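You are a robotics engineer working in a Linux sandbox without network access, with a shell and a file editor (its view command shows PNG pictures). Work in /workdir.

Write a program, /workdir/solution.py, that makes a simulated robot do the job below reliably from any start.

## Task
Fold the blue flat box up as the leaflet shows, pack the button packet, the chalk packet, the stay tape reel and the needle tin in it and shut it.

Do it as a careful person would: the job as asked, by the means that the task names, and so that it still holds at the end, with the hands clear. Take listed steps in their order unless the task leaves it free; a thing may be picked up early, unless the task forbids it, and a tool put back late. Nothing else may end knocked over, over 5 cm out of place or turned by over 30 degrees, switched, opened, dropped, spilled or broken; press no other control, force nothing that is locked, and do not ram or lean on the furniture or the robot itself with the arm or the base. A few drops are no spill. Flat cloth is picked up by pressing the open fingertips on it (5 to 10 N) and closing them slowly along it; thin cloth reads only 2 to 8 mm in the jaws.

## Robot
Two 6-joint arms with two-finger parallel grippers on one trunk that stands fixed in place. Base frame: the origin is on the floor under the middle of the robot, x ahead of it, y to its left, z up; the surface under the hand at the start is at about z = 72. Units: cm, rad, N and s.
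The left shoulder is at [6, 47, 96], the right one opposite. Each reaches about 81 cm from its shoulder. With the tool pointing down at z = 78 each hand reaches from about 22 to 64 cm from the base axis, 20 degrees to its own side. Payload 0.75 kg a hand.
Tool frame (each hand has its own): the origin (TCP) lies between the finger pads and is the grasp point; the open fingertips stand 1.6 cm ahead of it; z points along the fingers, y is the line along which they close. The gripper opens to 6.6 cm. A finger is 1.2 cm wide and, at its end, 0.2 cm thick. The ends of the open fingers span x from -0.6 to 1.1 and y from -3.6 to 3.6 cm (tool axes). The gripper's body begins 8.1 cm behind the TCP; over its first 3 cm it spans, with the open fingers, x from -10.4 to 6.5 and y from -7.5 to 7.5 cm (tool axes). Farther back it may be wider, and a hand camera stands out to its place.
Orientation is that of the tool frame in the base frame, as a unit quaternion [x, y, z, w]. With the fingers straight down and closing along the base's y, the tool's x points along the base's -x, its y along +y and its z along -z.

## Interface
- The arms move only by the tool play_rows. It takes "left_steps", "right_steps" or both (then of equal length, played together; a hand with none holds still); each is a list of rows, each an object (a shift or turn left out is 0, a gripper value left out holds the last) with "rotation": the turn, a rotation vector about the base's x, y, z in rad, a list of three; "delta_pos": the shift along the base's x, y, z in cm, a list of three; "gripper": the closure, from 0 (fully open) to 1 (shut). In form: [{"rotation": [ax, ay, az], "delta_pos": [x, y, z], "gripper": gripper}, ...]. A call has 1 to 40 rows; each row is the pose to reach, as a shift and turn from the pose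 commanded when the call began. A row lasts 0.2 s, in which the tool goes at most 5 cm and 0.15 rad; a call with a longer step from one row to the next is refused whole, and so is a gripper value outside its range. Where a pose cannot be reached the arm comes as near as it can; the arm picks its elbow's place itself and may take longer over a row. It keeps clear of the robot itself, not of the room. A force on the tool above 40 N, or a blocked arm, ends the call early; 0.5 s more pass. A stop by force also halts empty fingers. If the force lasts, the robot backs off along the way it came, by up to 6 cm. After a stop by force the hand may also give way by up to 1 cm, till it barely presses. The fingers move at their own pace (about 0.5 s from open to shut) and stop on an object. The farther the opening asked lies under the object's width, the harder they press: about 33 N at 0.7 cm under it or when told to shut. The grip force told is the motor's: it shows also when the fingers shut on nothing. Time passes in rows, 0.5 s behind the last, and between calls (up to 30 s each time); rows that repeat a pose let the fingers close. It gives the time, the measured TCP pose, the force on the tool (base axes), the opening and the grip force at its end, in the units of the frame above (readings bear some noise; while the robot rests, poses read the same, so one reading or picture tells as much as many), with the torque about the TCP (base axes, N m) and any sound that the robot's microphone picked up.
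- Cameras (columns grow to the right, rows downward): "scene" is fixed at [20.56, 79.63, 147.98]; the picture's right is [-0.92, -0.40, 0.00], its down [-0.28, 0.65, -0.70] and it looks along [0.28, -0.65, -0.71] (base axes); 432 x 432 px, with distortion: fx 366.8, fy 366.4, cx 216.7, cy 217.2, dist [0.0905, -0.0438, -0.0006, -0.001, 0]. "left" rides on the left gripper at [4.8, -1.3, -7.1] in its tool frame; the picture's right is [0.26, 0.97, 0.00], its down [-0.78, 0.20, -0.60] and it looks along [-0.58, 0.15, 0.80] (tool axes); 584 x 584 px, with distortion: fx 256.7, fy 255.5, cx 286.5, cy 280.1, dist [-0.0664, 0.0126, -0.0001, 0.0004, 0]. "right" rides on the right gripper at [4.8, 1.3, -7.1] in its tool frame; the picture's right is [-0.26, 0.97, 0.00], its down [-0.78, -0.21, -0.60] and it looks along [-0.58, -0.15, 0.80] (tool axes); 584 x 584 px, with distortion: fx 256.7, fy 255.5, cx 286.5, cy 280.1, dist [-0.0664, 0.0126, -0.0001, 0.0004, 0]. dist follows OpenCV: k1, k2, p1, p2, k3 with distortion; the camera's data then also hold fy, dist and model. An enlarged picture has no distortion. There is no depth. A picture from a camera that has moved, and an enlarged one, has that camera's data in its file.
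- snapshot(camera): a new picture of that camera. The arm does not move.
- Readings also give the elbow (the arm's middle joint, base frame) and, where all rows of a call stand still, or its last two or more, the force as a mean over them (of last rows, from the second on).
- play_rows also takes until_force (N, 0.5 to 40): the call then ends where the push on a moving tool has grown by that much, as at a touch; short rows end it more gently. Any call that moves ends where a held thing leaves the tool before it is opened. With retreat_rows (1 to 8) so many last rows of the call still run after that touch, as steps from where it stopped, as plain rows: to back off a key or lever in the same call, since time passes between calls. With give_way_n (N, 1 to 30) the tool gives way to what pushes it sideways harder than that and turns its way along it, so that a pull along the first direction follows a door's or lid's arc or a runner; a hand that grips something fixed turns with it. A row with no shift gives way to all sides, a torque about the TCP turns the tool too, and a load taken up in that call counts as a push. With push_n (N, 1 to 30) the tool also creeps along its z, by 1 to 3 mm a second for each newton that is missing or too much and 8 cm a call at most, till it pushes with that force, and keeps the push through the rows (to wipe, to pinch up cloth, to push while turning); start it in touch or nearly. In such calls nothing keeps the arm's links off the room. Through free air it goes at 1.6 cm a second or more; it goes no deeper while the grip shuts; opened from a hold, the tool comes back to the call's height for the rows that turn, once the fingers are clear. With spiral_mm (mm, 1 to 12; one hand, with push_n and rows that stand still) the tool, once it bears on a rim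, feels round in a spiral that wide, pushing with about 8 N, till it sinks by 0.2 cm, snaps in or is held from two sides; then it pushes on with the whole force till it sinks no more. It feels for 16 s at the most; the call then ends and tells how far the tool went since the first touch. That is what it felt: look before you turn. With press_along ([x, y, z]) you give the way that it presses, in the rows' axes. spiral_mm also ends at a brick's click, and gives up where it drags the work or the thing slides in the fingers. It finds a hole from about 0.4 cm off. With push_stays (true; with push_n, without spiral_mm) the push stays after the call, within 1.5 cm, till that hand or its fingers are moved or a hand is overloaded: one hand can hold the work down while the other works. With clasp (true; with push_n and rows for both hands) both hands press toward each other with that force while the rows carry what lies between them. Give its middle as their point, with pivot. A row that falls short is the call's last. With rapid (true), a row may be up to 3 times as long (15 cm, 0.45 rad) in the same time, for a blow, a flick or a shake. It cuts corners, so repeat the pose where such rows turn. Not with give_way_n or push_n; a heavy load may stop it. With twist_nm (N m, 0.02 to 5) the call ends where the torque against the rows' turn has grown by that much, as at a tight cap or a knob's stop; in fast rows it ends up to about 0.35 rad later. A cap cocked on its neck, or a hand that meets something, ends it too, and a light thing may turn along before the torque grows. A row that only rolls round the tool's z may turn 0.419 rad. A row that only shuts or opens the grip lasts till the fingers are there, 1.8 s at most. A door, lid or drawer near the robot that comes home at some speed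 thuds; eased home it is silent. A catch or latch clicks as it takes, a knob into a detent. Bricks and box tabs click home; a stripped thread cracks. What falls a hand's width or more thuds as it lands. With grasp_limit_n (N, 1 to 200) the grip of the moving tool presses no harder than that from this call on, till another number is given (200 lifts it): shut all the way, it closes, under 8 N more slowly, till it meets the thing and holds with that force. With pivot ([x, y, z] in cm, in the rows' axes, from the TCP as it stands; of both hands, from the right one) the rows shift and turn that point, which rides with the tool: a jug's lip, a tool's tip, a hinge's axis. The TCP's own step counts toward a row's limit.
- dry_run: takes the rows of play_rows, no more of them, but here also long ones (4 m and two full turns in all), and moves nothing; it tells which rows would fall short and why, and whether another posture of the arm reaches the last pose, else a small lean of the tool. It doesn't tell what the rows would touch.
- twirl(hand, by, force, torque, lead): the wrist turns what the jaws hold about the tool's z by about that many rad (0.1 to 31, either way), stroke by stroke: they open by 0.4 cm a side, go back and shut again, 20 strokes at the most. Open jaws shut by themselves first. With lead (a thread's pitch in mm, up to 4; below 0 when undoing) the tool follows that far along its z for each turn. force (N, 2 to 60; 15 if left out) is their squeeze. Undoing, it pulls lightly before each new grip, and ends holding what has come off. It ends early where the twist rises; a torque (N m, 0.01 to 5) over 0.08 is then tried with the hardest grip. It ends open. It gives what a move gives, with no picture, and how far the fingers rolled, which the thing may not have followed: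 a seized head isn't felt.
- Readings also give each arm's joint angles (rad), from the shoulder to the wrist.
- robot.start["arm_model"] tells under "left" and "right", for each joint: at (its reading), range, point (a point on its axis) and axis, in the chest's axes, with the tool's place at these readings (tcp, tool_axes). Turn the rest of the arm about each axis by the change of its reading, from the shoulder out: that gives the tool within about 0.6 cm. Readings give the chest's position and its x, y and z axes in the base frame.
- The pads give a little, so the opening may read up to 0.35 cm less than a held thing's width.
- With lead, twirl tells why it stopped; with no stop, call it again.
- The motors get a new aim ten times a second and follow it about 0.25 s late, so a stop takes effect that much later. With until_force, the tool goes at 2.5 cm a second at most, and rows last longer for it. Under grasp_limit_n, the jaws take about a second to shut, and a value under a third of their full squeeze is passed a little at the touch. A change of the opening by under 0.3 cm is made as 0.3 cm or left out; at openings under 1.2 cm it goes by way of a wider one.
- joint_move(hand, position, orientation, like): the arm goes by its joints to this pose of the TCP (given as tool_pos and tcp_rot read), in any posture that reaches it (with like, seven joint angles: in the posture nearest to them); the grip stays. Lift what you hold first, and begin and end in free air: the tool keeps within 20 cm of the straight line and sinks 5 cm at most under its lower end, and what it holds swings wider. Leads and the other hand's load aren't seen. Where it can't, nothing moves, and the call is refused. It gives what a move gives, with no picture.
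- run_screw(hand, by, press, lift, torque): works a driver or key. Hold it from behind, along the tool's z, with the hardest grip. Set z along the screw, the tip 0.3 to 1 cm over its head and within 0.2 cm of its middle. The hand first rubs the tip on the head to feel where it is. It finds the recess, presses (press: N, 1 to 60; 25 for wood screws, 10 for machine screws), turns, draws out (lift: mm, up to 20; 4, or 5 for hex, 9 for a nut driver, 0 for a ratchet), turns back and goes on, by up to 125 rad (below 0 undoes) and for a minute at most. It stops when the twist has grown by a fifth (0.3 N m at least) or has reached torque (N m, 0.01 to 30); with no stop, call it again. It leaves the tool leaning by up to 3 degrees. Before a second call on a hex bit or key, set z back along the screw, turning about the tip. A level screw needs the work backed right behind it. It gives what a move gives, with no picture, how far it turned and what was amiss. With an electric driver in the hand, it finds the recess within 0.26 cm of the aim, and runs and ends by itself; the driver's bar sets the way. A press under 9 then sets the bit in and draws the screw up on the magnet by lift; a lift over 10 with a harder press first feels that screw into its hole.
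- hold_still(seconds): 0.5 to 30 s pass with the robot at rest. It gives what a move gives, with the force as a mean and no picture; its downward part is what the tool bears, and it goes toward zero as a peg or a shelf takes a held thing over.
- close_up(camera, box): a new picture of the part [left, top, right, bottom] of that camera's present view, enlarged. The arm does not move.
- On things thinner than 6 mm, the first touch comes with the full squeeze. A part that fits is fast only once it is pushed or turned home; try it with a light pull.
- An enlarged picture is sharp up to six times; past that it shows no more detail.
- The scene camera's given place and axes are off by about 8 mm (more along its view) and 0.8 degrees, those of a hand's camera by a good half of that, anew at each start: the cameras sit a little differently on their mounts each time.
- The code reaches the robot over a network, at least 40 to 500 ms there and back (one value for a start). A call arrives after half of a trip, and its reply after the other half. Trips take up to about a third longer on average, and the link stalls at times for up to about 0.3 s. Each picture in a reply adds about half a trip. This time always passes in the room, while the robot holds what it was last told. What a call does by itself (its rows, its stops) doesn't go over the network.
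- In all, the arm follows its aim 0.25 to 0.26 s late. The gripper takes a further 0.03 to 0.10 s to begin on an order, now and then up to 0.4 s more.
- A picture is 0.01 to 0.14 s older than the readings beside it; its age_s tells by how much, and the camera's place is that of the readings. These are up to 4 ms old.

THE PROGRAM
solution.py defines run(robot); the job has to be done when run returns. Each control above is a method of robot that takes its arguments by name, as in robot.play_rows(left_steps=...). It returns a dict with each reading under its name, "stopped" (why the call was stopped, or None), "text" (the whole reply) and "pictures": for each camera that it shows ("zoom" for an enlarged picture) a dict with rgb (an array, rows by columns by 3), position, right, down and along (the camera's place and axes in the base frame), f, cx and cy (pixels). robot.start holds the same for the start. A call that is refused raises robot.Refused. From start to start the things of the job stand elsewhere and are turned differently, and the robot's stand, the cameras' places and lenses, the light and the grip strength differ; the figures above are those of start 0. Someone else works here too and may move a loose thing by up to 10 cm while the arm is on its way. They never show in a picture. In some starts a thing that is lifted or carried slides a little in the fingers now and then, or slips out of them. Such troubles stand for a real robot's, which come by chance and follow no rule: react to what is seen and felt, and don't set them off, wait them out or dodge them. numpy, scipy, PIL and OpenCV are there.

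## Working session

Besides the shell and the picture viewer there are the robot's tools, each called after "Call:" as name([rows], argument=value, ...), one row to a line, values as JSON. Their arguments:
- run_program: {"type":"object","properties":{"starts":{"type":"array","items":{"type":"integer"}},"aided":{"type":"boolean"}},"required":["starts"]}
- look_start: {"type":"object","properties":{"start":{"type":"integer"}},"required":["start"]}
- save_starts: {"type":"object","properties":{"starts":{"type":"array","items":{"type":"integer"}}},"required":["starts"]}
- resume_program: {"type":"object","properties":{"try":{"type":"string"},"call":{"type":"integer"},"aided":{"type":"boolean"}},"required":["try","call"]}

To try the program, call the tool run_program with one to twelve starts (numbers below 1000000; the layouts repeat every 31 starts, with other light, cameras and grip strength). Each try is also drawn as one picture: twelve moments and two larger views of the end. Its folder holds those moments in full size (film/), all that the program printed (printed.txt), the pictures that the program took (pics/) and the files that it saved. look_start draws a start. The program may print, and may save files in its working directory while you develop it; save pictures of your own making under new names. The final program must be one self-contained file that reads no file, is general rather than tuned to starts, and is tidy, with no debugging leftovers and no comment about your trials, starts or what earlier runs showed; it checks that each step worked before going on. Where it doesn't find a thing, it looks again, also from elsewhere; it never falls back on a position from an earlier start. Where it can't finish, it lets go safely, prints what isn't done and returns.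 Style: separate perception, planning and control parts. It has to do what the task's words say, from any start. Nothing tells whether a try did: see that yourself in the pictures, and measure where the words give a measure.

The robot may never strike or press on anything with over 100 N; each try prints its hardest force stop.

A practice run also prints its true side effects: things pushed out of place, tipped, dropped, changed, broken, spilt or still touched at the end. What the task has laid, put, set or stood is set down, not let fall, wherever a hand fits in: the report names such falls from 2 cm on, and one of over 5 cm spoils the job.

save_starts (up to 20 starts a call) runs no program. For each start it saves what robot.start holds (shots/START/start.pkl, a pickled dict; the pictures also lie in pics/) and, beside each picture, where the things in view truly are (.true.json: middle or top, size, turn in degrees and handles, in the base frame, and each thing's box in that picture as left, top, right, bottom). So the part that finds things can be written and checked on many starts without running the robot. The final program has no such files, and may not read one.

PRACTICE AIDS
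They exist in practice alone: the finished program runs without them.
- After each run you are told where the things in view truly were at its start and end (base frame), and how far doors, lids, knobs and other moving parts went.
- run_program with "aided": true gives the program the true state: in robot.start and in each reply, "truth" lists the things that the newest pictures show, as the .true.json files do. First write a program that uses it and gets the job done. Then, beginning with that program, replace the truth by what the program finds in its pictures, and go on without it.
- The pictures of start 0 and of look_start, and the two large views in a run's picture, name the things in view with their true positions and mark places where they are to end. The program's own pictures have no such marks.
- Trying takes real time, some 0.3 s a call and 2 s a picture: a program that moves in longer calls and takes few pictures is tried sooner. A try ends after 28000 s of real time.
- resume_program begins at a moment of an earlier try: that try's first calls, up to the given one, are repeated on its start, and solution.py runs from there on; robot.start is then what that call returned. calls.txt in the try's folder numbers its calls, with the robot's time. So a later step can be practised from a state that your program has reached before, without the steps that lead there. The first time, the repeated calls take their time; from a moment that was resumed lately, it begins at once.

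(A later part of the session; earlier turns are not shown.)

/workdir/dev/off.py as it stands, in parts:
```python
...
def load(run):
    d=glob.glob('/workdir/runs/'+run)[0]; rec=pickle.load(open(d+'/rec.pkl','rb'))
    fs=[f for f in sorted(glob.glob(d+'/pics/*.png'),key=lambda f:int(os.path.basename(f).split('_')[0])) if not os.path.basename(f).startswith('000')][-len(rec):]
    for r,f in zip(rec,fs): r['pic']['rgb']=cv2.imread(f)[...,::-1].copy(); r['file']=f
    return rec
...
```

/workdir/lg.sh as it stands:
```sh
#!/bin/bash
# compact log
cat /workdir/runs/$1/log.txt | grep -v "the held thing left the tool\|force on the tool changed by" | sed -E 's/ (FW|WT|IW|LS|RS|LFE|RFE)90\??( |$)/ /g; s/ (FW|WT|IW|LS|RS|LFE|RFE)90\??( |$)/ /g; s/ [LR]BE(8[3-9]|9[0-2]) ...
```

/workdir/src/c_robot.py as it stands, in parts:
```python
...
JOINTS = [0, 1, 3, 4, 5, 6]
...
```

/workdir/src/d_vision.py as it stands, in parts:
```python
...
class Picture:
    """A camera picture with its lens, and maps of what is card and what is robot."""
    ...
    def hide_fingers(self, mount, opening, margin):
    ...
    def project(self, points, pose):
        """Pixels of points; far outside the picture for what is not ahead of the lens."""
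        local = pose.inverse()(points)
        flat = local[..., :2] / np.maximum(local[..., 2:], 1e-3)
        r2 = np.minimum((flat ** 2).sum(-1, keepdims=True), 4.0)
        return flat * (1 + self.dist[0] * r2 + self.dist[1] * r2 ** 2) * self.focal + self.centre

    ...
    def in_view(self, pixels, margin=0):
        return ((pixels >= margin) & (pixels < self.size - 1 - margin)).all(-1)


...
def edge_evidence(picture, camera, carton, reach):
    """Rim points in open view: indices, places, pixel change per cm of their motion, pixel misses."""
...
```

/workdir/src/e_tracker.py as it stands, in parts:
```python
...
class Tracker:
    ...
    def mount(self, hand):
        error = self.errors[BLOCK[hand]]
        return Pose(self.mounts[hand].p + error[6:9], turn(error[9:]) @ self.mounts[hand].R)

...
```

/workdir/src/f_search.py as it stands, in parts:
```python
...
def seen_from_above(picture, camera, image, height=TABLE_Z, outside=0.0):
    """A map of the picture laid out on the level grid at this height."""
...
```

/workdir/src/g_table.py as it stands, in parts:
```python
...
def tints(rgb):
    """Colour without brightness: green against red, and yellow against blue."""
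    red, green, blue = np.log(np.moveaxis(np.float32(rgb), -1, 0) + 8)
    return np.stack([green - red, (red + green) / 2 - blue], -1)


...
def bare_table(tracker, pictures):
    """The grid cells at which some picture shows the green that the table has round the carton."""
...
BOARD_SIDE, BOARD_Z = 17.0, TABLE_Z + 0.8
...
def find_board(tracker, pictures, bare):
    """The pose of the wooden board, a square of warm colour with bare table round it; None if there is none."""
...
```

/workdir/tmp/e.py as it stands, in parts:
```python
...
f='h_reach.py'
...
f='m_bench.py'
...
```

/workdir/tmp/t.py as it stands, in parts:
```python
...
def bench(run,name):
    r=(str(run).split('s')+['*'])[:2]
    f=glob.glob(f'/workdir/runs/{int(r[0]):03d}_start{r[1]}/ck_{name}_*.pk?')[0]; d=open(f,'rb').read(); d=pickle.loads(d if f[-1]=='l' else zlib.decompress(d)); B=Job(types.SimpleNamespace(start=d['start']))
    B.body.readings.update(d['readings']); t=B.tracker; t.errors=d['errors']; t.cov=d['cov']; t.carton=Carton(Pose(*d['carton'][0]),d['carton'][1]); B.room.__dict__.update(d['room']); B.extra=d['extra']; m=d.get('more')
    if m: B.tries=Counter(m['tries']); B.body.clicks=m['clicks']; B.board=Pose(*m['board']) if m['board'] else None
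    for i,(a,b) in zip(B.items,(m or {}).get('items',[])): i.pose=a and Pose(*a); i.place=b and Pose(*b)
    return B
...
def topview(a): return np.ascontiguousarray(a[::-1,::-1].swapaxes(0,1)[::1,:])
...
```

```bash
cd /workdir; echo == 74; ./lg.sh 080_start74 165 | sed -n '/checkpoint folded/,$p'; echo == 79;  ./lg.sh 080_start79 150 | grep -v " spot " | grep -v "^m.. #[0-9]* \(pry\|pinch [A-Z]\).*v2:0.[89]"
```

```text
== 74
checkpoint folded 676
  #678 spot button l r15 0.00 NO T(26.9,8.6,73.6 y-101 t0)
  #678 spot needle l r15 0.15 NO T(35.3,7.0,73.6 y-101 t0)
  #678 spot chalk  l r15 0.81 at [33.4 -1.2 72. ] err [-0.3  0.2 -0.8] -2 
  #678 spot stay t l r15 0.16 NO T(25.3,0.2,73.6 y-101 t0)
  #680 spot button l r15 0.00 NO T(26.9,8.6,73.6 y-101 t0)
  #680 spot needle l r15 0.18 NO T(35.3,7.0,73.6 y-101 t0)
  #680 spot stay t l r15 0.47 NO T(25.3,0.2,73.6 y-101 t0)
  #683 spot button r r15 0.00 NO T(26.9,8.6,73.6 y-101 t0)
  #683 spot needle r r15 0.18 NO T(35.3,7.0,73.6 y-101 t0)
  #683 spot stay t r r15 0.49 NO T(25.3,0.2,73.6 y-101 t0)
  #686 spot button l r15 -0.00 NO T(26.9,8.6,73.6 y-101 t0)
  #686 spot needle l r15 0.37 NO T(35.3,7.0,73.6 y-101 t0)
  #686 spot stay t l r15 0.20 NO T(25.3,0.2,73.6 y-101 t0)
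  #688 spot button l r15 -0.00 NO T(26.9,8.6,73.6 y-101 t0)
  #688 spot needle l r15 0.26 NO T(35.3,7.0,73.6 y-101 t0)
  #688 spot stay t l r15 0.27 NO T(25.3,0.2,73.6 y-101 t0)
  #690 spot button l r15 -0.00 NO T(26.9,8.6,73.6 y-101 t0)
  #690 spot needle l r15 0.09 NO T(35.3,7.0,73.6 y-101 t0)
  #690 spot stay t l r15 0.15 NO T(25.3,0.2,73.6 y-101 t0)
  #692 spot button l r15 0.00 NO T(26.9,8.6,73.6 y-101 t0)
  #692 spot needle l r15 0.20 NO T(35.3,7.0,73.6 y-101 t0)
  #692 spot stay t l r15 0.94 at [34.9  6.8 72. ] err [ 9.6  6.6 -0.8]  
  #694 spot button l r15 0.22 NO T(26.9,8.6,73.6 y-101 t0)
  #694 spot needle l r15 0.99 at [35.3  7.1 72. ] err [-0.   0.1 -0.8]  
  #696 spot button l r15 -0.00 NO T(26.9,8.6,73.6 y-101 t0)
  #698 spot button l r15 -0.00 NO T(26.9,8.6,73.6 y-101 t0)
  #700 spot button l r15 -0.00 NO T(26.9,8.6,73.6 y-101 t0)
  #702 spot button l r15 -0.00 NO T(26.9,8.6,73.6 y-101 t0)
  #704 spot button l r15 -0.00 NO T(26.9,8.6,73.6 y-101 t0)
  #706 spot button l r15 0.00 NO T(26.9,8.6,73.6 y-101 t0)
  #708 spot button l r15 0.01 NO T(26.9,8.6,73.6 y-101 t0)
t29 #709 chalk packet left lean 0 e0.37 to [3.9 3.6 0.1]
  #711 spot chalk  l r6 0.90 at [33.4 -1.4 72. ] err [-0.3 -0.  -0.8] 1 
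  #729 spot chalk  l r6 0.99 at [39.9 40.3 72.3] err [-0.1 -0.2  0. ] 0 IN [3.8 3.9 0.2]
    e(0,0.22) T(40.0,40.5,73.1 y64 t0) (34.8,38.5,-26)[0.1,0.2,0] BW39 FLAP64? LLW85? RLW84
t30 #730 needle tin left lean 15 e0.66 to [-3.9 -2.2  0.2]
  #732 spot needle l r6 0.61 NO T(34.7,7.7,73.6 y-102 t0)
  #732 spot needle l r2 0.96 at [34.4  7.7 72. ] err [-0.3 -0.  -0.8]  
  #750 spot needle l r6 0.94 at [30.4 38.5 72.3] err [-0.2 -0.1  0. ]  IN [-3.8 -1.9  0.2]
    e(0,0.22) T(30.6,38.6,73.1 y112 t0) (34.7,38.5,-26)[0.2,0.2,0] BW39 FLAP64? LLW85? RLW84?
t31 #751 stay tape reel left lean 15 e0.66 to [ 3.9 -2.2  0.2]
  #753 spot stay t l r6 0.30 NO T(24.3,1.1,73.6 y-101 t0)
  #753 spot stay t l r2 0.13 NO T(24.3,1.1,73.6 y-101 t0)
  #755 spot stay t l r15 0.90 at [23.7  0.9 72. ] err [-0.6 -0.2 -0.8]  
     T(24.3,1.1,73.6 y-101 t0) (34.7,38.5,-26)[0.2,0.2,0] BW39? FLAP64? LLW85? RLW84?
#755 LET GO the stay tape reel cannot be brought to the box
  #767 spot button l r15 0.00 NO T(25.8,9.7,73.6 y-101 t0)
  #767 spot stay t l r15 0.15 NO T(24.3,1.1,73.6 y-101 t0)
  #769 spot button l r15 -0.00 NO T(25.8,9.7,73.6 y-101 t0)
  #769 spot stay t l r15 0.17 NO T(24.3,1.1,73.6 y-101 t0)
  #772 spot button r r15 0.00 NO T(25.8,9.7,73.6 y-101 t0)
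  #772 spot stay t r r15 0.27 NO T(24.3,1.1,73.6 y-101 t0)
  #775 spot button l r15 -0.00 NO T(25.8,9.7,73.6 y-101 t0)
  #775 spot stay t l r15 0.31 NO T(24.3,1.1,73.6 y-101 t0)
  #777 spot button l r15 0.00 NO T(25.8,9.7,73.6 y-101 t0)
  #777 spot stay t l r15 0.37 NO T(24.3,1.1,73.6 y-101 t0)
  #779 spot button l r15 -0.00 NO T(25.8,9.7,73.6 y-101 t0)
  #779 spot stay t l r15 0.14 NO T(24.3,1.1,73.6 y-101 t0)
  #781 spot button l r15 0.00 NO T(25.8,9.7,73.6 y-101 t0)
  #781 spot stay t l r15 0.25 NO T(24.3,1.1,73.6 y-101 t0)
  #783 spot button l r15 0.13 NO T(25.8,9.7,73.6 y-101 t0)
  #783 spot stay t l r15 0.84 at [23.9  1.1 72. ] err [-0.4 -0.  -0.8]  
  #785 spot button l r15 -0.00 NO T(25.8,9.7,73.6 y-101 t0)
  #787 spot button l r15 -0.00 NO T(25.8,9.7,73.6 y-101 t0)
  #789 spot button l r15 -0.00 NO T(25.8,9.7,73.6 y-101 t0)
  #791 spot button l r15 -0.00 NO T(25.8,9.7,73.6 y-101 t0)
  #793 spot button l r15 0.00 NO T(25.8,9.7,73.6 y-101 t0)
  #795 spot button l r15 0.00 NO T(25.8,9.7,73.6 y-101 t0)
  #797 spot button l r15 0.01 NO T(25.8,9.7,73.6 y-101 t0)
#797 LET GO the stay tape reel cannot be brought to the box
  #809 spot button l r15 0.00 NO T(25.8,9.7,73.6 y-101 t0)
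  #809 spot stay t l r15 0.14 NO T(24.3,1.1,73.6 y-101 t0)
  #811 spot button l r15 -0.00 NO T(25.8,9.7,73.6 y-101 t0)
  #811 spot stay t l r15 0.16 NO T(24.3,1.1,73.6 y-101 t0)
  #814 spot button r r15 0.00 NO T(25.8,9.7,73.6 y-101 t0)
  #814 spot stay t r r15 0.28 NO T(24.3,1.1,73.6 y-101 t0)
  #817 spot button l r15 -0.00 NO T(25.8,9.7,73.6 y-101 t0)
  #817 spot stay t l r15 0.33 NO T(24.3,1.1,73.6 y-101 t0)
  #819 spot button l r15 -0.00 NO T(25.8,9.7,73.6 y-101 t0)
  #819 spot stay t l r15 0.38 NO T(24.3,1.1,73.6 y-101 t0)
  #821 spot button l r15 -0.00 NO T(25.8,9.7,73.6 y-101 t0)
  #821 spot stay t l r15 0.15 NO T(24.3,1.1,73.6 y-101 t0)
  #823 spot button l r15 0.00 NO T(25.8,9.7,73.6 y-101 t0)
  #823 spot stay t l r15 0.25 NO T(24.3,1.1,73.6 y-101 t0)
  #825 spot button l r15 0.13 NO T(25.8,9.7,73.6 y-101 t0)
  #825 spot stay t l r15 0.78 at [23.9  1.1 72. ] err [-0.4 -0.  -0.8]  
  #827 spot button l r15 0.00 NO T(25.8,9.7,73.6 y-101 t0)
  #829 spot button l r15 -0.00 NO T(25.8,9.7,73.6 y-101 t0)
  #831 spot button l r15 0.00 NO T(25.8,9.7,73.6 y-101 t0)
  #833 spot button l r15 0.00 NO T(25.8,9.7,73.6 y-101 t0)
  #835 spot button l r15 0.00 NO T(25.8,9.7,73.6 y-101 t0)
  #837 spot button l r15 0.01 NO T(25.8,9.7,73.6 y-101 t0)
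  #839 spot button l r15 0.01 NO T(25.8,9.7,73.6 y-101 t0)
#839 LET GO the stay tape reel cannot be brought to the box
  #851 spot button l r15 0.00 NO T(25.8,9.7,73.6 y-101 t0)
  #851 spot stay t l r15 0.17 NO T(24.3,1.1,73.6 y-101 t0)
  #853 spot button l r15 -0.00 NO T(25.8,9.7,73.6 y-101 t0)
  #853 spot stay t l r15 0.16 NO T(24.3,1.1,73.6 y-101 t0)
  #856 spot button r r15 0.00 NO T(25.8,9.7,73.6 y-101 t0)
  #856 spot stay t r r15 0.29 NO T(24.3,1.1,73.6 y-101 t0)
  #859 spot button l r15 -0.00 NO T(25.8,9.7,73.6 y-101 t0)
  #859 spot stay t l r15 0.33 NO T(24.3,1.1,73.6 y-101 t0)
  #861 spot button l r15 0.00 NO T(25.8,9.7,73.6 y-101 t0)
  #861 spot stay t l r15 0.40 NO T(24.3,1.1,73.6 y-101 t0)
  #863 spot button l r15 -0.00 NO T(25.8,9.7,73.6 y-101 t0)
  #863 spot stay t l r15 0.14 NO T(24.3,1.1,73.6 y-101 t0)
  #865 spot button l r15 0.00 NO T(25.8,9.7,73.6 y-101 t0)
  #865 spot stay t l r15 0.23 NO T(24.3,1.1,73.6 y-101 t0)
  #867 spot button l r15 0.14 NO T(25.8,9.7,73.6 y-101 t0)
  #867 spot stay t l r15 0.85 at [23.9  1.1 72. ] err [-0.4 -0.  -0.8]  
  #869 spot button l r15 -0.00 NO T(25.8,9.7,73.6 y-101 t0)
  #871 spot button l r15 -0.00 NO T(25.8,9.7,73.6 y-101 t0)
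  #873 spot button l r15 0.00 NO T(25.8,9.7,73.6 y-101 t0)
  #875 spot button l r15 -0.00 NO T(25.8,9.7,73.6 y-101 t0)
  #877 spot button l r15 0.00 NO T(25.8,9.7,73.6 y-101 t0)
  #879 spot button l r15 0.00 NO T(25.8,9.7,73.6 y-101 t0)
  #881 spot button l r15 0.01 NO T(25.8,9.7,73.6 y-101 t0)
TROUBLE the stay tape reel cannot be brought to the box
end #881 clock 1803.0 real 2787
== 79
(41.2,20.9,-23)[0.2,-0.3,-0] 
m03 #90 pinch >(42,48,-93) e(5,0.9) v2:0.99 (42.4,47.6,-93)[0.3,-0.2,-0] LS37
m15 #347 pinch >(38,43,-33) e(1,0.99) v2:0.93 (38.2,42.8,-32)[0.3,-0.3,-1] LS84 LFE84 RS83 RFE87
   ! 458 play_rows  ['heard: click, click']
m19 #430 roll IW e(0,0.62) v2:0.93 (38.9,44.0,-28)[0.4,-0.1,-1] WT90/80 IW90/99 
m20 #466 press WT e(0,1.0) v2:0.89 (39.0,44.1,-28)[0.3,-0.3,0] LS90 
checkpoint folded 740
m32 #743 pinch >(32,8,-6) e(0,0.72) v2:0.88 (31.1,8.0,-5)[0.1,-0.1,0] BW38 FLAP65 LLW85? RLW85
#776 calibrated [ 0.3 -0.4  0.3 -0.9  0.2 -1.7] [-0.5  -0.19  0.37] sd [0.19 0.19 0.24 0.08 0.13 0.49] (31.1,7.9,-5)[0.1,-0.0,0] BW38 FLAP65? LLW85? R
t33 #781 button packet right lean 28 e0.21 to [3.9 3.6 0.1]
    e(0,0.72) T(35.5,11.3,73.1 y-95 t0) (31.1,8.0,-5)[0.1,-0.1,0] BW38 FLAP65? LLW85? RLW85
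t34 #799 needle tin right lean 28 e0.47 to [-3.9  3.6  0.2]
    e(0,0.72) T(27.7,11.9,73.1 y-69 t0) (31.1,8.0,-5)[0.1,-0.1,0] BW38 FLAP65? LLW85 RLW85?
t35 #820 chalk packet right lean 15 e0.48 to [-3.9 -2.2  0.2]
    e(0,0.72) T(27.0,5.7,73.1 y-95 t0) (31.1,7.9,-5)[0.0,-0.1,0] BW38 FLAP65? LLW85? RLW85?
t36 #840 stay tape reel right lean 28 e0.64 to [ 3.9 -2.2  0.1]
    e(0,0.72) T(34.9,5.2,73.1 y-98 t0) (31.1,7.8,-5)[0.0,-0.4,-0] BW38 FLAP65? LLW85? RLW85?
checkpoint packed 862
c37 #863 close right
   #881 see ['142:0.89+0.98'] BW89 LID53 FLAP70 | BW=90 LID=51 FLAP=64 LLW=87 RLW=87
   #894 see ['177:0.97+0.92', '153:0.83+0.44'] BW88 LID89 FLAP93 | BW=87 LID=90 FLAP=89 LLW=88 RLW=88
    e(0,0.52) glance 0.16 e(2,0.96) 143/64 142/64 140/64 152/68 163/77 160/121 165/121 171/96 170/95 177/90 176/89 176/89 176/89 180/87
    v2:0.95 BW86 LID93 FLAP89 | BW=87 LID=93 FLAP=87 LLW=88 RLW=88? (31.1,7.0,-5)[0.1,-0.3,-0] 
undone []
end #908 clock 1876.6 real 2866
```

```bash
cd /workdir; echo == 71; ./lg.sh 080_start71 190 | sed -n '/pinch FW/,$p'
```

```text
== 71
m14 #326 pinch FW e(1,0.58) v2:0.92 (45.1,43.5,-1)[0.4,0.1,-0] FW51 LS81 LFE86 RS79 RFE85 RBE87/84
m15 #351 pinch WT e(0,0.83) v2:0.85 (44.2,45.8,-1)[0.4,0.2,0] FW54/36 WT8/58 LS83 LFE87 RS80 RFE86 RBE86/84
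m16 #372 pinch WT e(0,0.84) MISHAP:take/pinch v2:0.84 (44.2,47.8,-2)[0.4,0.2,-0] FW41 WT59 LS83 LFE87 RS80 RFE86 RBE86/84
   ! 411 play_rows stopped in row 4 (left hand): the force on the tool passed its limit at 41 N (the readings are from after the stop); the commanded pose is now the measured one []
m17 #388 roll IW e(0,0.57) MISHAP:play/roll v2:0.87 (44.1,49.4,-4)[0.3,0.1,-0] FW47 WT68/59 IW11/24 LS86 LFE88 RS86 RFE88 
m18 #420 roll IW e(0,0.52) v2:0.69 (44.6,55.5,-5)[0.2,0.1,0] FW19/22 WT58 IW18 LS84 LFE83/87 LBE81/85 RS83 RFE83/87 RBE82
m19 #459 roll IW e(0,0.34) MISHAP:clamp/roll v2:0.88 (44.8,61.3,-5)[0.4,0.1,0] FW17 WT57 IW16 LS87 LFE87 RS84 RFE86 
m20 #496 pinch >(46,52,155) e(0,0.88) v2:0.86 (45.6,51.5,155)[0.4,0.0,1] FW16 WT62/58 IW14/17 LS85 LFE87 RS86 RFE87 
m21 #513 roll IW e(1,0.82) MISHAP:clamp/roll v2:0.91 (42.9,46.0,155)[0.4,0.1,-0] FW18 WT47/58 IW28/17 LS86 LFE89 RS85 RFE88 
m22 #550 roll IW e(1,0.82) MISHAP:clamp/roll v2:0.88 (39.8,40.4,156)[0.5,0.1,0] FW17 WT46/58 IW31/17 LS85 LFE89 RS85 RFE87 
m23 #587 roll IW e(1,0.83) MISHAP:clamp/roll v2:0.86 (36.9,34.8,157)[0.5,0.1,0] FW18 WT43/58 IW33/17 LS85 LFE89 RS85 RFE87 
m24 #624 roll IW  v2:0.86 (36.9,34.8,157)[0.5,0.1,0] FW18 WT43/58 IW33/17 LS85 LFE89 RS85 RFE87 
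#624 LET GO the inner wall would not go where it should
m25 #635 roll IW  v2:0.85 (37.0,34.7,157)[0.4,0.2,0] FW16 WT50/58 IW26/17 LS85 LFE87 LBE88/84 RS84 RFE87 
#635 LET GO the inner wall would not go where it should
m26 #647 roll IW  v2:0.85 (37.0,34.8,157)[0.4,0.1,0] FW16 WT55/58 IW21/17 LS85 LFE87 LBE87/84 RS84? RFE87 
#647 LET GO the inner wall would not go where it should
m27 #658 roll IW  v2:0.85 (37.0,34.7,157)[0.4,0.2,0] FW16 WT59 IW17 LS85 LFE88 RS84 RFE87 
TROUBLE the inner wall would not go where it should
end #658 clock 1367.6 real 2124
```

```bash
cd /workdir; echo == 63; ./lg.sh 080_start63 175 | sed -n '/pinch FW/,$p' | grep -v "^m.. #[0-9]* \(pry\|pinch [A-Z]\).*v2:0.[89]" | sed 's/(the readings are.*//; s/the force on the tool passed its limit//' | grep -v "spot.* 0.[89]. at" | head -90
```

```text
== 63
   REFUSED joint_move was refused: it found no way there; nothing moved {'position': array([31.65, 56.81, 84.9 ]), 'like': array([-0.24,  0.03,  0.  ,  2.33, -0.23,  0.83,  0.
   ! 405 play_rows  ['heard: click, click']
m16 #373 roll IW e(1,0.76) v2:0.95 (34.6,48.3,-157)[0.0,0.0,-0] WT90/81 IW90/98 
m17 #413 press WT e(1,1.0) v2:0.88 (34.6,48.4,-157)[0.0,-0.2,-0] LS90 LBE93/89 
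m28 #656 pinch >(34,51,-176) e(1,1.0) v2:0.89 (33.7,50.9,-177)[-0.0,-0.1,-0] FLAP65? LLW87? RLW84?
checkpoint folded 697
  #699 spot button l r15 0.00 NO T(34.9,-15.9,73.6 y-68 t0)
  #699 spot needle l r15 0.79 at [ 43.1 -12.5  72.8] err [0.2 0.2 0. ]  
  #701 spot button l r15 0.02 NO T(34.9,-15.9,73.6 y-68 t0)
m30 #706 pinch >(33,3,-39) e(3,0.46) v2:0.89 (33.9,3.0,-39)[-0.1,-0.2,-0] BW38 FLAP65 LLW84 RLW85
#739 calibrated [-0.3  0.   0.   2.9 -2.4  3. ] [ 0.76 -0.05 -0.7 ] sd [0.19 0.17 0.2  0.07 0.1  0.44] (34.2,3.2,-38)[-0.4,-0.4,-1] BW38 FLAP65? LLW85? RLW85
  #741 spot button r r15 0.14 NO T(34.9,-15.9,73.6 y-68 t0)
  #741 spot chalk  r r15 0.78 at [ 35.7 -15.4  72.8] err [-10.4   5.3   0. ] 3 
  #743 spot button r r15 0.75 at [ 35.8 -15.5  72.8] err [0.9 0.4 0. ] 0 
t31 #744 needle tin right lean 28 e0.51 to [-3.9  3.6  0.2]
    e(3,0.46) T(32.9,7.9,73.1 y-16 t0) (34.2,3.2,-38)[-0.4,-0.4,-1] BW38 FLAP65? LLW85 RLW85?
t32 #761 stay tape reel right lean 28 e0.59 to [3.9 3.6 0.1]
     T(40.7,-22.4,73.6 y-69 t0) (34.2,3.2,-38)[-0.4,-0.4,-1] BW38 FLAP65? LLW85? RLW85?
t33 #765 stay tape reel right lean 28 e0.59 to [3.9 3.6 0.1]
    MISHAP:pick/transfer T(40.8,-22.4,73.6 y-69 t0) (34.2,3.2,-38)[-0.4,-0.4,-1] BW38 FLAP65? LLW85? RLW85
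t34 #780 stay tape reel right lean 28 e0.59 to [3.9 3.6 0.1]
    MISHAP:pick/transfer T(41.0,-22.3,73.6 y-69 t0) (34.2,3.2,-38)[-0.4,-0.4,-1] BW38 FLAP65? LLW85? RLW85
t35 #792 stay tape reel right lean 28 e0.59 to [3.9 3.6 0.1]
    MISHAP:pick/transfer T(41.2,-22.1,73.6 y-69 t0) (34.2,3.2,-38)[-0.4,-0.4,-1] BW38 FLAP65? LLW85? RLW85
t36 #804 stay tape reel right lean 28 e0.59 to [3.9 3.6 0.1]
    MISHAP:pick/transfer T(41.4,-22.0,73.6 y-68 t0) (34.2,3.2,-38)[-0.4,-0.4,-1] BW38 FLAP65? LLW85? RLW85
t37 #816 stay tape reel right lean 28 e0.59 to [3.9 3.6 0.1]
    MISHAP:pick/transfer T(41.6,-21.9,73.6 y-68 t0) (34.2,3.2,-38)[-0.4,-0.4,-1] BW38 FLAP65? LLW85? RLW85
t38 #828 stay tape reel right lean 28 e0.59 to [3.9 3.6 0.1]
    MISHAP:pick/transfer T(41.7,-21.9,73.6 y-68 t0) (34.2,3.2,-38)[-0.4,-0.4,-1] BW38 FLAP65? LLW85? RLW85
t39 #840 stay tape reel right lean 28 e0.59 to [3.9 3.6 0.1]
    MISHAP:pick/transfer T(42.1,-21.6,73.6 y-68 t0) (34.2,3.2,-38)[-0.4,-0.4,-1] BW38 FLAP65? LLW85? RLW85
t40 #852 stay tape reel right lean 28 e0.59 to [3.9 3.6 0.1]
    MISHAP:pick/transfer T(42.3,-21.4,73.6 y-68 t0) (34.2,3.2,-38)[-0.4,-0.4,-1] BW38 FLAP65? LLW85? RLW85
t41 #864 button packet right lean 15 e0.68 to [-3.9 -2.2  0.1]
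    e(3,0.46) T(29.6,3.6,73.1 y-130 t0) (34.2,3.2,-38)[-0.4,-0.4,-1] BW38 FLAP65? LLW85? RLW85?
t42 #880 chalk packet right lean 15 e0.78 to [ 3.9 -2.2  0.1]
  #883 spot chalk  r r6 0.45 NO T(48.9,-19.0,73.6 y-67 t0)
  #883 spot chalk  r r2 0.34 NO T(48.9,-19.0,73.6 y-67 t0)
     T(48.9,-19.0,73.6 y-67 t0) (34.2,3.2,-38)[-0.4,-0.4,-1] BW38 FLAP65? LLW85? RLW85?
t43 #886 chalk packet right lean 15 e0.79 to [ 3.9 -2.2  0.1]
    e(3,0.46) T(35.4,-1.4,73.1 y-38 t0) (34.1,3.2,-38)[-0.3,-0.4,-1] BW38 FLAP65? LLW85? RLW85?
checkpoint packed 906
c44 #907 close right
   #925 see ['132:0.70+0.73'] BW90 LID42 FLAP64 | BW=91 LID=41 FLAP=65 LLW=80 RLW=85
   #937 see ['129:0.21+0.14'] BW90 LID42 FLAP64 | BW=61 LID=22 FLAP=64 LLW=77 RLW=85
   unsure 2 0.50 {'BW': (95, 47, 456), 'LID': (104, 47, 371), 'FLAP': (88, 0, 72)}
   unsure 4 0.57 {'BW': (49, 87, 313), 'LID': (20, 72, 287), 'FLAP': (64, 27, 99)}
   unsure 5 0.59 {'BW': (32, 113, 471), 'LID': (10, 82, 417), 'FLAP': (68, 8, 166)}
   unsure 6 0.62 {'BW': (28, 215, 628), 'LID': (14, 154, 536), 'FLAP': (59, 67, 237)}
    e(4,0.66) e(1,0.6) 132/65 132/65 132/65 132/65? 85/65? 83/64 MISHAP:see_lid/see_lid
    v6:0.62 BW28 LID14 FLAP59 | BW=27 LID=15 FLAP=61 LLW=77 RLW=85 (26.1,-4.2,-43)[-0.5,-0.2,-0] FW
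   ! 962 play_rows stopped in row 2 (left hand):  at 45 N 
m45 #956 drag >(35,3,-43) e(1,0.37) MISHAP:play/drag v2:0.85 (26.2,-4.6,-43)[-0.5,-0.2,-0] BW27 LID16 FLAP60 LLW79 RLW85
   ! 978 play_rows stopped in row 2 (left hand):  at 47 N 
m46 #971 drag >(35,3,-43) e(1,0.32) MISHAP:play/drag v2:0.85 (26.3,-4.8,-43)[-0.5,-0.2,-0] BW26 LID16 FLAP60 LLW76 RLW85
   ! 994 play_rows stopped in row 2 (left hand):  at 44 N 
m47 #987 drag >(35,3,-43) e(1,0.29) MISHAP:play/drag v2:0.84 (26.4,-5.3,-42)[-0.5,-0.2,-1] BW27 LID16 FLAP60 LLW76 RLW84
   ! 1010 play_rows stopped in row 2 (left hand):  at 45 N 
m48 #1003 drag >(35,3,-42) e(1,0.21) MISHAP:play/drag v2:0.84 (26.5,-5.6,-42)[-0.4,-0.2,-1] BW27 LID16 FLAP60 LLW77 RLW84
m49 #1019 drag >(35,3,-42) e(1,0.17) v2:0.85 (33.9,3.4,-40)[-0.4,-0.3,-1] BW28 LID16 FLAP62 LLW77 RLW85
c50 #1044 close right
   #1063 see ['133:0.66+0.21'] BW28 LID16 FLAP62 | BW=91 LID=42 FLAP=61 LLW=76 RLW=85
    e(4,0.6) e(10,0.85) 132/61 132/61 MISHAP:see_lid/see_lid
    v2:0.80 BW45 LID23 FLAP59 | BW=47 LID=22 FLAP=61 LLW=76 RLW=85 (27.6,-1.3,-35)[-0.5,-0.2,-0] FW
   ! 1081 play_rows stopped in row 2 (left hand):  at 44 N 
m51 #1074 drag >(32,4,-35) e(1,0.48) MISHAP:play/drag v2:0.80 (27.8,-2.1,-34)[-0.4,-0.2,-1] BW45 LID23 FLAP59 LLW76 RLW85
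   ! 1097 play_rows stopped in row 2 (left hand):  at 44 N 
m52 #1090 drag >(32,4,-34) e(1,0.37) MISHAP:play/drag v2:0.79 (28.1,-2.6,-34)[-0.4,-0.2,-1] BW45 LID22 FLAP60 LLW77 RLW85
   ! 1113 play_rows stopped in row 2 (left hand):  at 41 N 
m53 #1106 drag >(32,4,-34) e(1,0.29) MISHAP:play/drag v2:0.79 (28.3,-3.1,-35)[-0.4,-0.1,-0] BW44 LID22 FLAP60 LLW77 RLW85
#1121 LET GO no place was found for the box that both hands reach
#1132 LET GO no place was found for the box that both hands reach
#1144 LET GO no place was found for the box that both hands reach
TROUBLE the lid would not stay down
end #1155 clock 2523.9 real 3579
```

```bash
cd /workdir; cat src/g_tt_things.py; sed -n 1,37p src/f_search.py; ./sheet.py -q -r 080_start74 -s 400 -c 4 000_scene v_001 v_002 v_003 v_004 v_007 v_008 v_009; cp runs/080_start74/pics/000_scene.png tmp/sc.png
```

```text
# ---------------------------------------------------------------- perception: the things to be packed

class TopView:
    """A picture laid out on the level plane of the items' tops, round a point, with the run of its edges."""

    STEP = 0.12

    def __init__(self, picture, camera, middle, radius):
        span = np.arange(-radius - 4, radius + 4, self.STEP)
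        self.corner, self.radius = middle + [span[0], span[0], 0], radius
        offsets = np.stack(np.meshgrid(span, span, [0.0]), -1)[:, :, 0]
        pixels = picture.project(middle + offsets + ITEM_HEIGHT * EZ, camera)
        rgb = sample(picture.smooth, pixels)
        self.tint = tints(rgb)
        self.open = cv2.erode(np.float32(sample(picture.fingers, pixels, 1.0) < 0.1), disc(2))
        shades = np.dstack([np.log(rgb.mean(-1) + 8), 2 * self.tint])
        dx, dy = (cv2.Sobel(shades, cv2.CV_32F, *order) / 8 for order in ((1, 0), (0, 1)))
        xx, xy, yy = ((a * b).sum(-1) for a, b in ((dx, dx), (dx, dy), (dy, dy)))
        self.runs = np.array([xx - yy, 2 * xy]) * self.open / (xx + yy + 0.018 ** 2)
        self.within = np.linalg.norm(offsets, axis=-1) < radius

    def stencil(self, points, weights):
        half = int(3.5 / self.STEP)
        kernel = np.zeros((2 * half + 1, 2 * half + 1), np.float32)
        np.add.at(kernel, tuple(np.int32(points[:, 1::-1] / self.STEP + half + 0.5).T), weights / len(points))
        return kernel

    def match(self, item, yaw, coloured):
        """For each cell, how well the item's rim runs along edges there on all four sides, round the right colour."""
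        points, normals = (a @ turn_deg(EZ, yaw).T for a in item.outline(120))
        doubled = np.array([normals[:, 0] ** 2 - normals[:, 1] ** 2, 2 * normals[:, 0] * normals[:, 1]])
        sides = [sum(cv2.filter2D(run, -1, self.stencil(points[side], weights[side]))
                     for run, weights in zip(self.runs, doubled)) for side in np.split(np.arange(120), 4)]
        share = cv2.filter2D(coloured, -1, self.stencil(points - 0.35 * normals, 1.0))
        return (0.6 * np.mean(sides, 0) + 0.4 * np.min(sides, 0)) * np.clip(share / 0.7, 0, 1) * self.within

    def find(self, item):
        """The item's likeliest pose, and a score up to 1. Where it is sought closely, glare may hide its colour."""
        def best_of(yaws):
            return max((*cv2.minMaxLoc(self.match(item, yaw, coloured))[1::2], yaw) for yaw in yaws)

        coloured = (item.has_tint(self.tint) | (self.radius < 2.5)) * self.open
        score, cell, yaw = best_of([0] if item.is_round else range(0, 180, 7))
        if not item.is_round:
            score, cell, yaw = best_of(yaw + np.arange(-3.0, 4.0, 1.5))
        return Pose(self.corner + [*np.array(cell) * self.STEP, 0], turn_deg(EZ, yaw)), score


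# ---------------------------------------------------------------- perception: finding the carton

CELL = 0.5
GRID_X, GRID_Y = np.meshgrid(np.arange(-10, 100, CELL), np.arange(-70, 90, CELL))
GRID_ORIGIN = np.array([GRID_X[0, 0], GRID_Y[0, 0]])


def seen_from_above(picture, camera, image, height=TABLE_Z, outside=0.0):
    """A map of the picture laid out on the level grid at this height."""
    points = np.stack([GRID_X, GRID_Y, np.full_like(GRID_X, height)], -1)
    pixels = picture.project(points, camera)
    sight = points - camera.p
    pixels[sight @ camera.R[:, 2] < 0.45 * np.linalg.norm(sight, axis=-1)] = -9
    return sample(image, pixels, outside)


def shape_matches(votes, outlines, yaws):
    """For each yaw: the best mean vote that the outlines cover, the yaw, and where they then lie."""
    half, matches = int(np.linalg.norm(np.vstack(outlines)[:, :2], axis=1).max() / CELL) + 2, []
    padded = np.pad(np.float32(votes), half)
    for yaw in yaws:
        shape = np.zeros((2 * half + 1, 2 * half + 1), np.float32)
        for outline in outlines:
            corners = outline[:, :2] @ turn_deg(EZ, yaw)[:2, :2].T
            cv2.fillConvexPoly(shape, np.int32((corners / CELL + half) * 16), 1.0, shift=4)
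        _, score, _, cell = cv2.minMaxLoc(cv2.matchTemplate(padded, shape, cv2.TM_CCORR))
        matches.append((score / shape.sum(), yaw, np.array(cell) * CELL + GRID_ORIGIN))
    return sorted(matches, key=lambda match: -match[0])


def blank_guesses(tracker, pictures):
    """The two likeliest poses of the flat blank, end for end; none if too little of it shows."""
    votes = np.mean([seen_from_above(picture, tracker.camera(picture)[0], (2 * picture.card - 1) * (1 - picture.hidden))
                     for picture in pictures], 0)
    matches = shape_matches(votes, [panel.outline for panel in PANELS.values()], np.arange(-180, 180, 4.0))
/workdir/runs/080_start74 7
```

View /workdir/tmp/s.png

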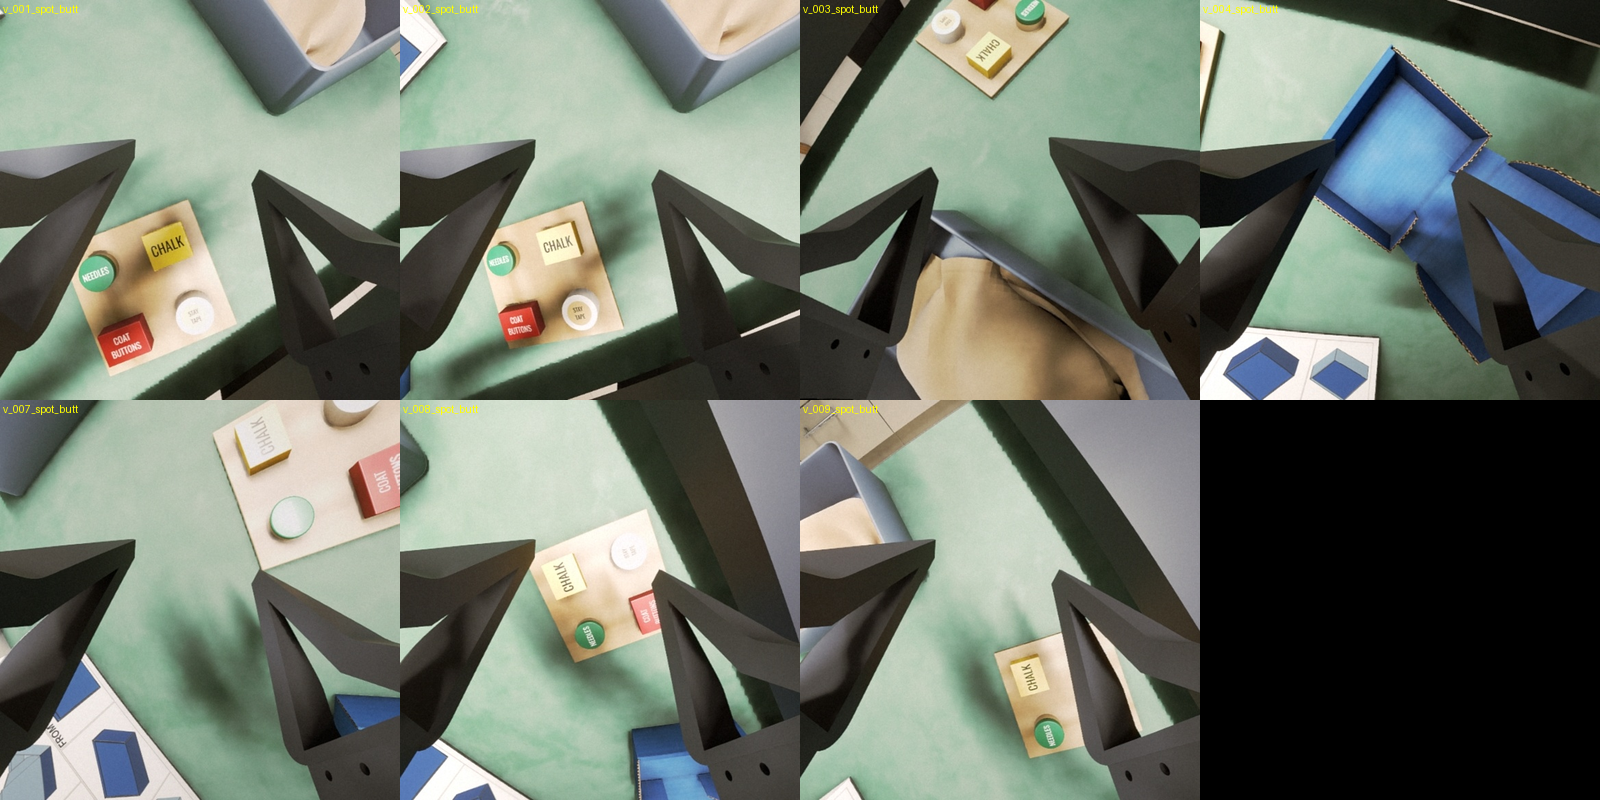

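```bash
cd /workdir; ls runs/080_start74/pics | head -12; ls runs/080_start74/pics | wc -l; ls runs/080_start74/pics | tail -3; cat runs/080_start74/pics/005_left.json | head -c 700; echo; head -8 runs/080_start74/calls.txt; python3 - <<'E'
import pickle
c=pickle.load(open('/workdir/runs/080_start74/calls.pkl','rb'))
print(len(c)); print([x[0] for x in c[:22]]); print([k for k in c[3][2]]); print(c[3][2]['text'][-400:])
E
```

```text
000_left.json
000_left.png
000_right.json
000_right.png
000_scene.json
000_scene.png
003_scene.json
003_scene.png
004_left.json
004_left.png
012_left.json
012_left.png
346
941_left.png
943_left.json
943_left.png

1 2.8 s joint_move
2 4.5 s joint_move
3 4.7 s snapshot
4 5.1 s snapshot
5 7.8 s joint_move
6 10.1 s joint_move
7 12.8 s joint_move
8 13.1 s snapshot
878
['joint_move', 'joint_move', 'snapshot', 'snapshot', 'joint_move', 'joint_move', 'joint_move', 'snapshot', 'joint_move', 'snapshot', 'joint_move', 'snapshot', 'joint_move', 'snapshot', 'joint_move', 'snapshot', 'joint_move', 'snapshot', 'joint_move', 'close_up', 'hold_still', 'joint_move']
['stopped', 'text', 'taken']
takencat: runs/080_start74/pics/005_left.json: No such file or directory
```

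```bash
cd /workdir; ls runs/080_start74/pics | grep png | head -22 | tr '\n' ' '; cat runs/080_start74/pics/012_left.json; echo; python3 - <<'E'
import pickle
c=pickle.load(open('/workdir/runs/080_start74/calls.pkl','rb'))
print(c[3][2], c[7][2]); print(list(c[6][2])); print([(i+1,x[0][:4],x[2].get('taken')) for i,x in enumerate(c) if x[0] in('snapshot','close_up')][:14]); print(sum(x[0] in('snapshot','close_up') for x in c))
E
grep -c REFUSED runs/080_start74/log.txt; tail -3 runs/080_start74/calls.txt; ls runs/080_start74 | grep -v "^v_\|^ck_"
```

```text
000_left.png 000_right.png 000_scene.png 003_scene.png 004_left.png 012_left.png 015_left.png 017_left.png 020_left.png 022_left.png 025_left.png 027_zoom.png 031_left.png 051_left.png 053_left.png 057_left.png 080_left.png 082_left.png 086_left.png 106_left.png 109_left.png 112_left.png {"position": [36.7, 30.64, 98.31], "right": [0.1782, -0.9415, -0.286], "down": [-0.8773, -0.2837, 0.3872], "along": [-0.4456, 0.1818, -0.8766], "f": 256.7, "cx": 286.5, "cy": 280.1, "fy": 255.5, "dist": [-0.0664, 0.0126, -0.0001, 0.0004, 0], "model": "radial", "age_s": 0.016}
{'stopped': None, 'text': 'taken', 'taken': ''} {'stopped': None, 'text': 'taken', 'taken': ''}
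['stopped', 'text', 'clock', 'left_tool_pos', 'left_tcp_rot', 'left_wrist_force', 'left_wrist_torque', 'left_grip_width', 'left_grip_force', 'left_joint angles', 'left_elbow', 'right_tool_pos', 'right_tcp_rot', 'right_wrist_force', 'right_wrist_torque', 'right_grip_width', 'right_grip_force', 'right_joint angles', 'right_elbow', 'chest position', 'chest axes']
[(3, 'snap', ''), (4, 'snap', ''), (8, 'snap', ''), (10, 'snap', ''), (12, 'snap', ''), (14, 'snap', ''), (16, 'snap', ''), (18, 'snap', ''), (20, 'clos', None), (23, 'snap', ''), (39, 'snap', ''), (41, 'snap', ''), (44, 'snap', ''), (62, 'snap', '')]
170
3
876 1799.0 s snapshot
877 1803.0 s joint_move
878 1803.3 s snapshot
calls.pkl
calls.txt
film
film.png
log.txt
pics
printed.txt
solution.py
```

```bash
cd /workdir; cat >> tmp/t.py <<'E'

def rdir(run):
    r=(str(run).split('s')+['*'])[:2]; return glob.glob(f'/workdir/runs/{int(r[0]):03d}_start{r[1]}')[0]
def calls(run): return pickle.load(open(rdir(run)+'/calls.pkl','rb'))
def load_pic(f,cam,j):
    d=json.load(open(f[:-3]+'json')); d['rgb']=cv2.imread(f)[...,::-1].copy(); return Picture(cam,d,j)
def run_pics(run,lo,hi,B=None):
    "pictures of calls lo..hi (calls.txt numbering), fingers hidden if B is given"
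    fs=[f for f in sorted(glob.glob(rdir(run)+'/pics/*.png'),key=lambda f:int(f.split('/')[-1].split('_')[0])) if not f.split('/')[-1].startswith('000')]; out=[]; R={}; k=0
    for n,(c,a,r) in enumerate(calls(run),1):
        R.update(r)
        if c in('snapshot','close_up'):
            if lo<=n<=hi:
                cam=a['camera']; p=load_pic(fs[k],cam,None if cam=='scene' else np.array(R[cam+'_joint angles'])[JOINTS]); p.n=n; p.file=fs[k]
                if cam!='scene':
                    p.opening=R[cam+'_grip_width']
                    if B: p.hide_fingers(B.tracker.mount(cam),p.opening,6)
                out.append(p)
            k+=1
    return out
def first_pics(run,B):
    o=[load_pic(rdir(run)+f'/pics/000_{c}.png',c,None if c=='scene' else B.first[c].joints) for c in('scene','left')]; o[1].hide_fingers(B.tracker.mount('left'),6.6,20); return o
def draw(pic,tr,carton=None):
    im=pic.rgb.copy(); cam=tr.camera(pic)[0]; ch,pts,J,e=edge_evidence(pic,cam,carton or tr.carton,3)
    for uv,m in zip(pic.project(pts,cam),e): cv2.circle(im,tuple(int(v) for v in uv*16),24,(255,255,0) if abs(m)<2.5 else (255,0,0),-1,cv2.LINE_AA,4)
    return im
def sheet(ims,c=4,s=400):
    ims=[cv2.resize(np.uint8(i),(s,s),interpolation=cv2.INTER_AREA) for i in ims]; ims+=[ims[0]*0]*(-len(ims)%c)
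    cv2.imwrite('/workdir/tmp/s.png',np.vstack([np.hstack(ims[i:i+c]) for i in range(0,len(ims),c)])[...,::-1])
RUNS=['70s62','70s67','79s68','79s72','80s63','80s71','80s74','80s79']
E
cat > tmp/b.py <<'E'
exec(open('/workdir/tmp/t.py').read())
ims=[]
for run in RUNS:
    B=bench(run,'m00'); P=first_pics(run,B)+run_pics(run,1,21,B); bare=bare_table(B.tracker,P); t=B.tracker
    warm=seen=0
    for picture in P:
        camera, tint = t.camera(picture)[0], tints(picture.smooth)
        wood = (tint[..., 0] < 0.0) & (tint[..., 1] > 0.2)
        warm += seen_from_above(picture, camera, np.float32(wood * (1 - picture.hidden)), BOARD_Z)
        seen += seen_from_above(picture, camera, np.float32(1 - picture.hidden), BOARD_Z)
    b=find_board(t,P,bare); print(run,b and (b.p.round(1),round(b.yaw)),'edge',B.room.edge,'far',B.room.far)
    ims.append(topview(np.dstack([255*warm/(seen+.5),110*bare+60*B.room.free,90*(seen>.5)+120*(B.room.heights<5)])[20:260,10:200]))
sheet(ims,4,400)
E
python3 tmp/b.py
```

```text
70s62 (array([ 53.5, -23.5,  72.8]), 52) edge 28.5 far 75.0
70s67 (array([ 39. , -24. ,  72.8]), 60) edge 23.0 far 75.0
79s68 (array([44.5,  0. , 72.8]), 24) edge 28.5 far 75.0
79s72 (array([37. ,  2.5, 72.8]), 12) edge 14.3 far 70.5
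80s63 (array([ 40.5, -18. ,  72.8]), 24) edge 4.800000000000001 far 70.5
80s71 (array([45. , -5.5, 72.8]), 4) edge 23.0 far 75.0
80s74 None edge 15.0 far 67.0
80s79 (array([ 45. , -11. ,  72.8]), 84) edge 18.5 far 67.0
```

View /workdir/tmp/s.png

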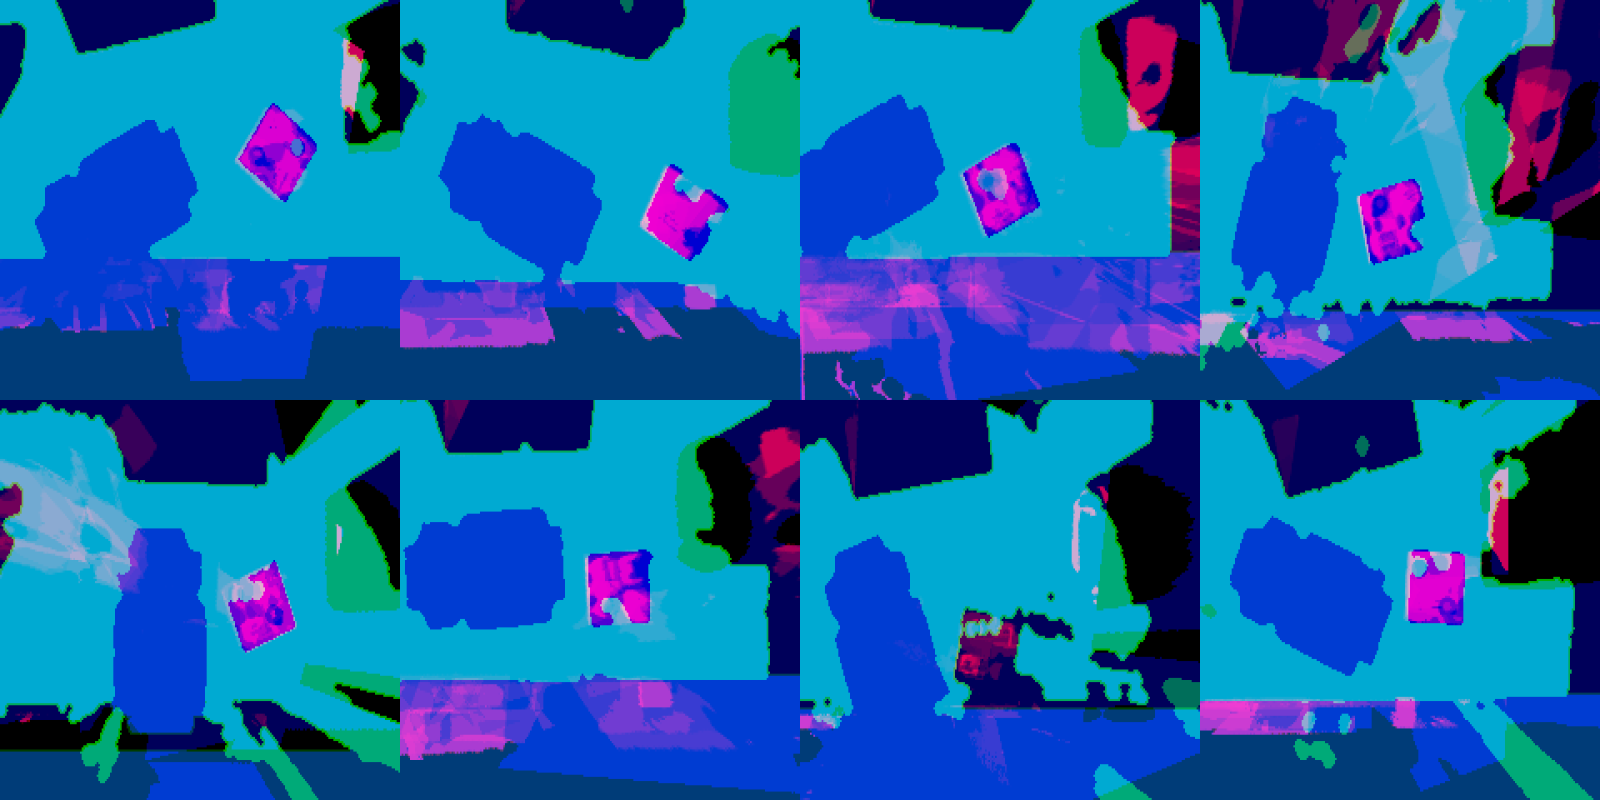

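```bash
cd /workdir; cat > tmp/b2.py <<'E'
exec(open('/workdir/tmp/t.py').read())
run='80s74'; B=bench(run,'m00'); P=first_pics(run,B)+run_pics(run,1,21,B); t=B.tracker; ims=[]
pts=np.array([[30.3,3.6,72.8],[30.3+7.5,3.6,72.8],[30.3,3.6+7.5,72.8],[30.3-7.5,3.6,72.8],[30.3,-4,72.8]])
for p in P:
    uv=p.project(pts,t.camera(p)[0]); ok=p.in_view(uv); im=p.rgb.copy(); im[p.hidden>.5]//=2; im[p.hidden>.5,0]+=60
    for u in uv[ok]: cv2.circle(im,tuple(int(v) for v in u),6,(255,0,255),1)
    print(p.camera,[(tuple(tints(p.smooth)[int(v),int(u)].round(2).tolist()),int(p.hidden[int(v),int(u)])) for u,v in uv[ok]]); ims.append(im)
sheet(ims,4,330)
E
python3 tmp/b2.py
```

```text
scene [((-0.09000000357627869, 0.4099999964237213), 0), ((-0.15000000596046448, 0.5099999904632568), 0), ((-0.0, 0.14000000059604645), 0), ((-0.0, 0.0), 0), ((-0.07999999821186066, 0.36000001430511475), 0)]
left [((-0.14000000059604645, 0.3799999952316284), 0), ((-0.12999999523162842, 0.3499999940395355), 0), ((-0.09000000357627869, 0.17000000178813934), 0)]
scene [((0.0, 0.009999999776482582), 0), ((-0.0, 0.05000000074505806), 0), ((-0.0, 0.0), 0), ((0.0, 0.0), 0), ((0.0, 0.009999999776482582), 0)]
left []
left [((-0.03999999910593033, 0.07999999821186066), 0), ((-0.25, 0.28999999165534973), 1)]
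left [((-0.03999999910593033, 0.09000000357627869), 0), ((-0.07999999821186066, 0.11999999731779099), 0)]
left [((-0.09000000357627869, 0.15000000596046448), 0), ((-0.20999999344348907, 0.3700000047683716), 1), ((-0.05999999865889549, 0.10999999940395355), 0), ((-0.07000000029802322, 0.11999999731779099), 0), ((-0.07000000029802322, 0.12999999523162842), 0)]
left []
left []
left [((-0.009999999776482582, 0.11999999731779099), 1), ((-0.03999999910593033, 0.15000000596046448), 0), ((0.03999999910593033, 0.009999999776482582), 1), ((0.11999999731779099, -0.07999999821186066), 1), ((-0.019999999552965164, 0.15000000596046448), 1)]
scene [((0.0, 0.019999999552965164), 0), ((-0.0, 0.05999999865889549), 0), ((0.0, 0.0), 0), ((0.0, -0.0), 0)]
```

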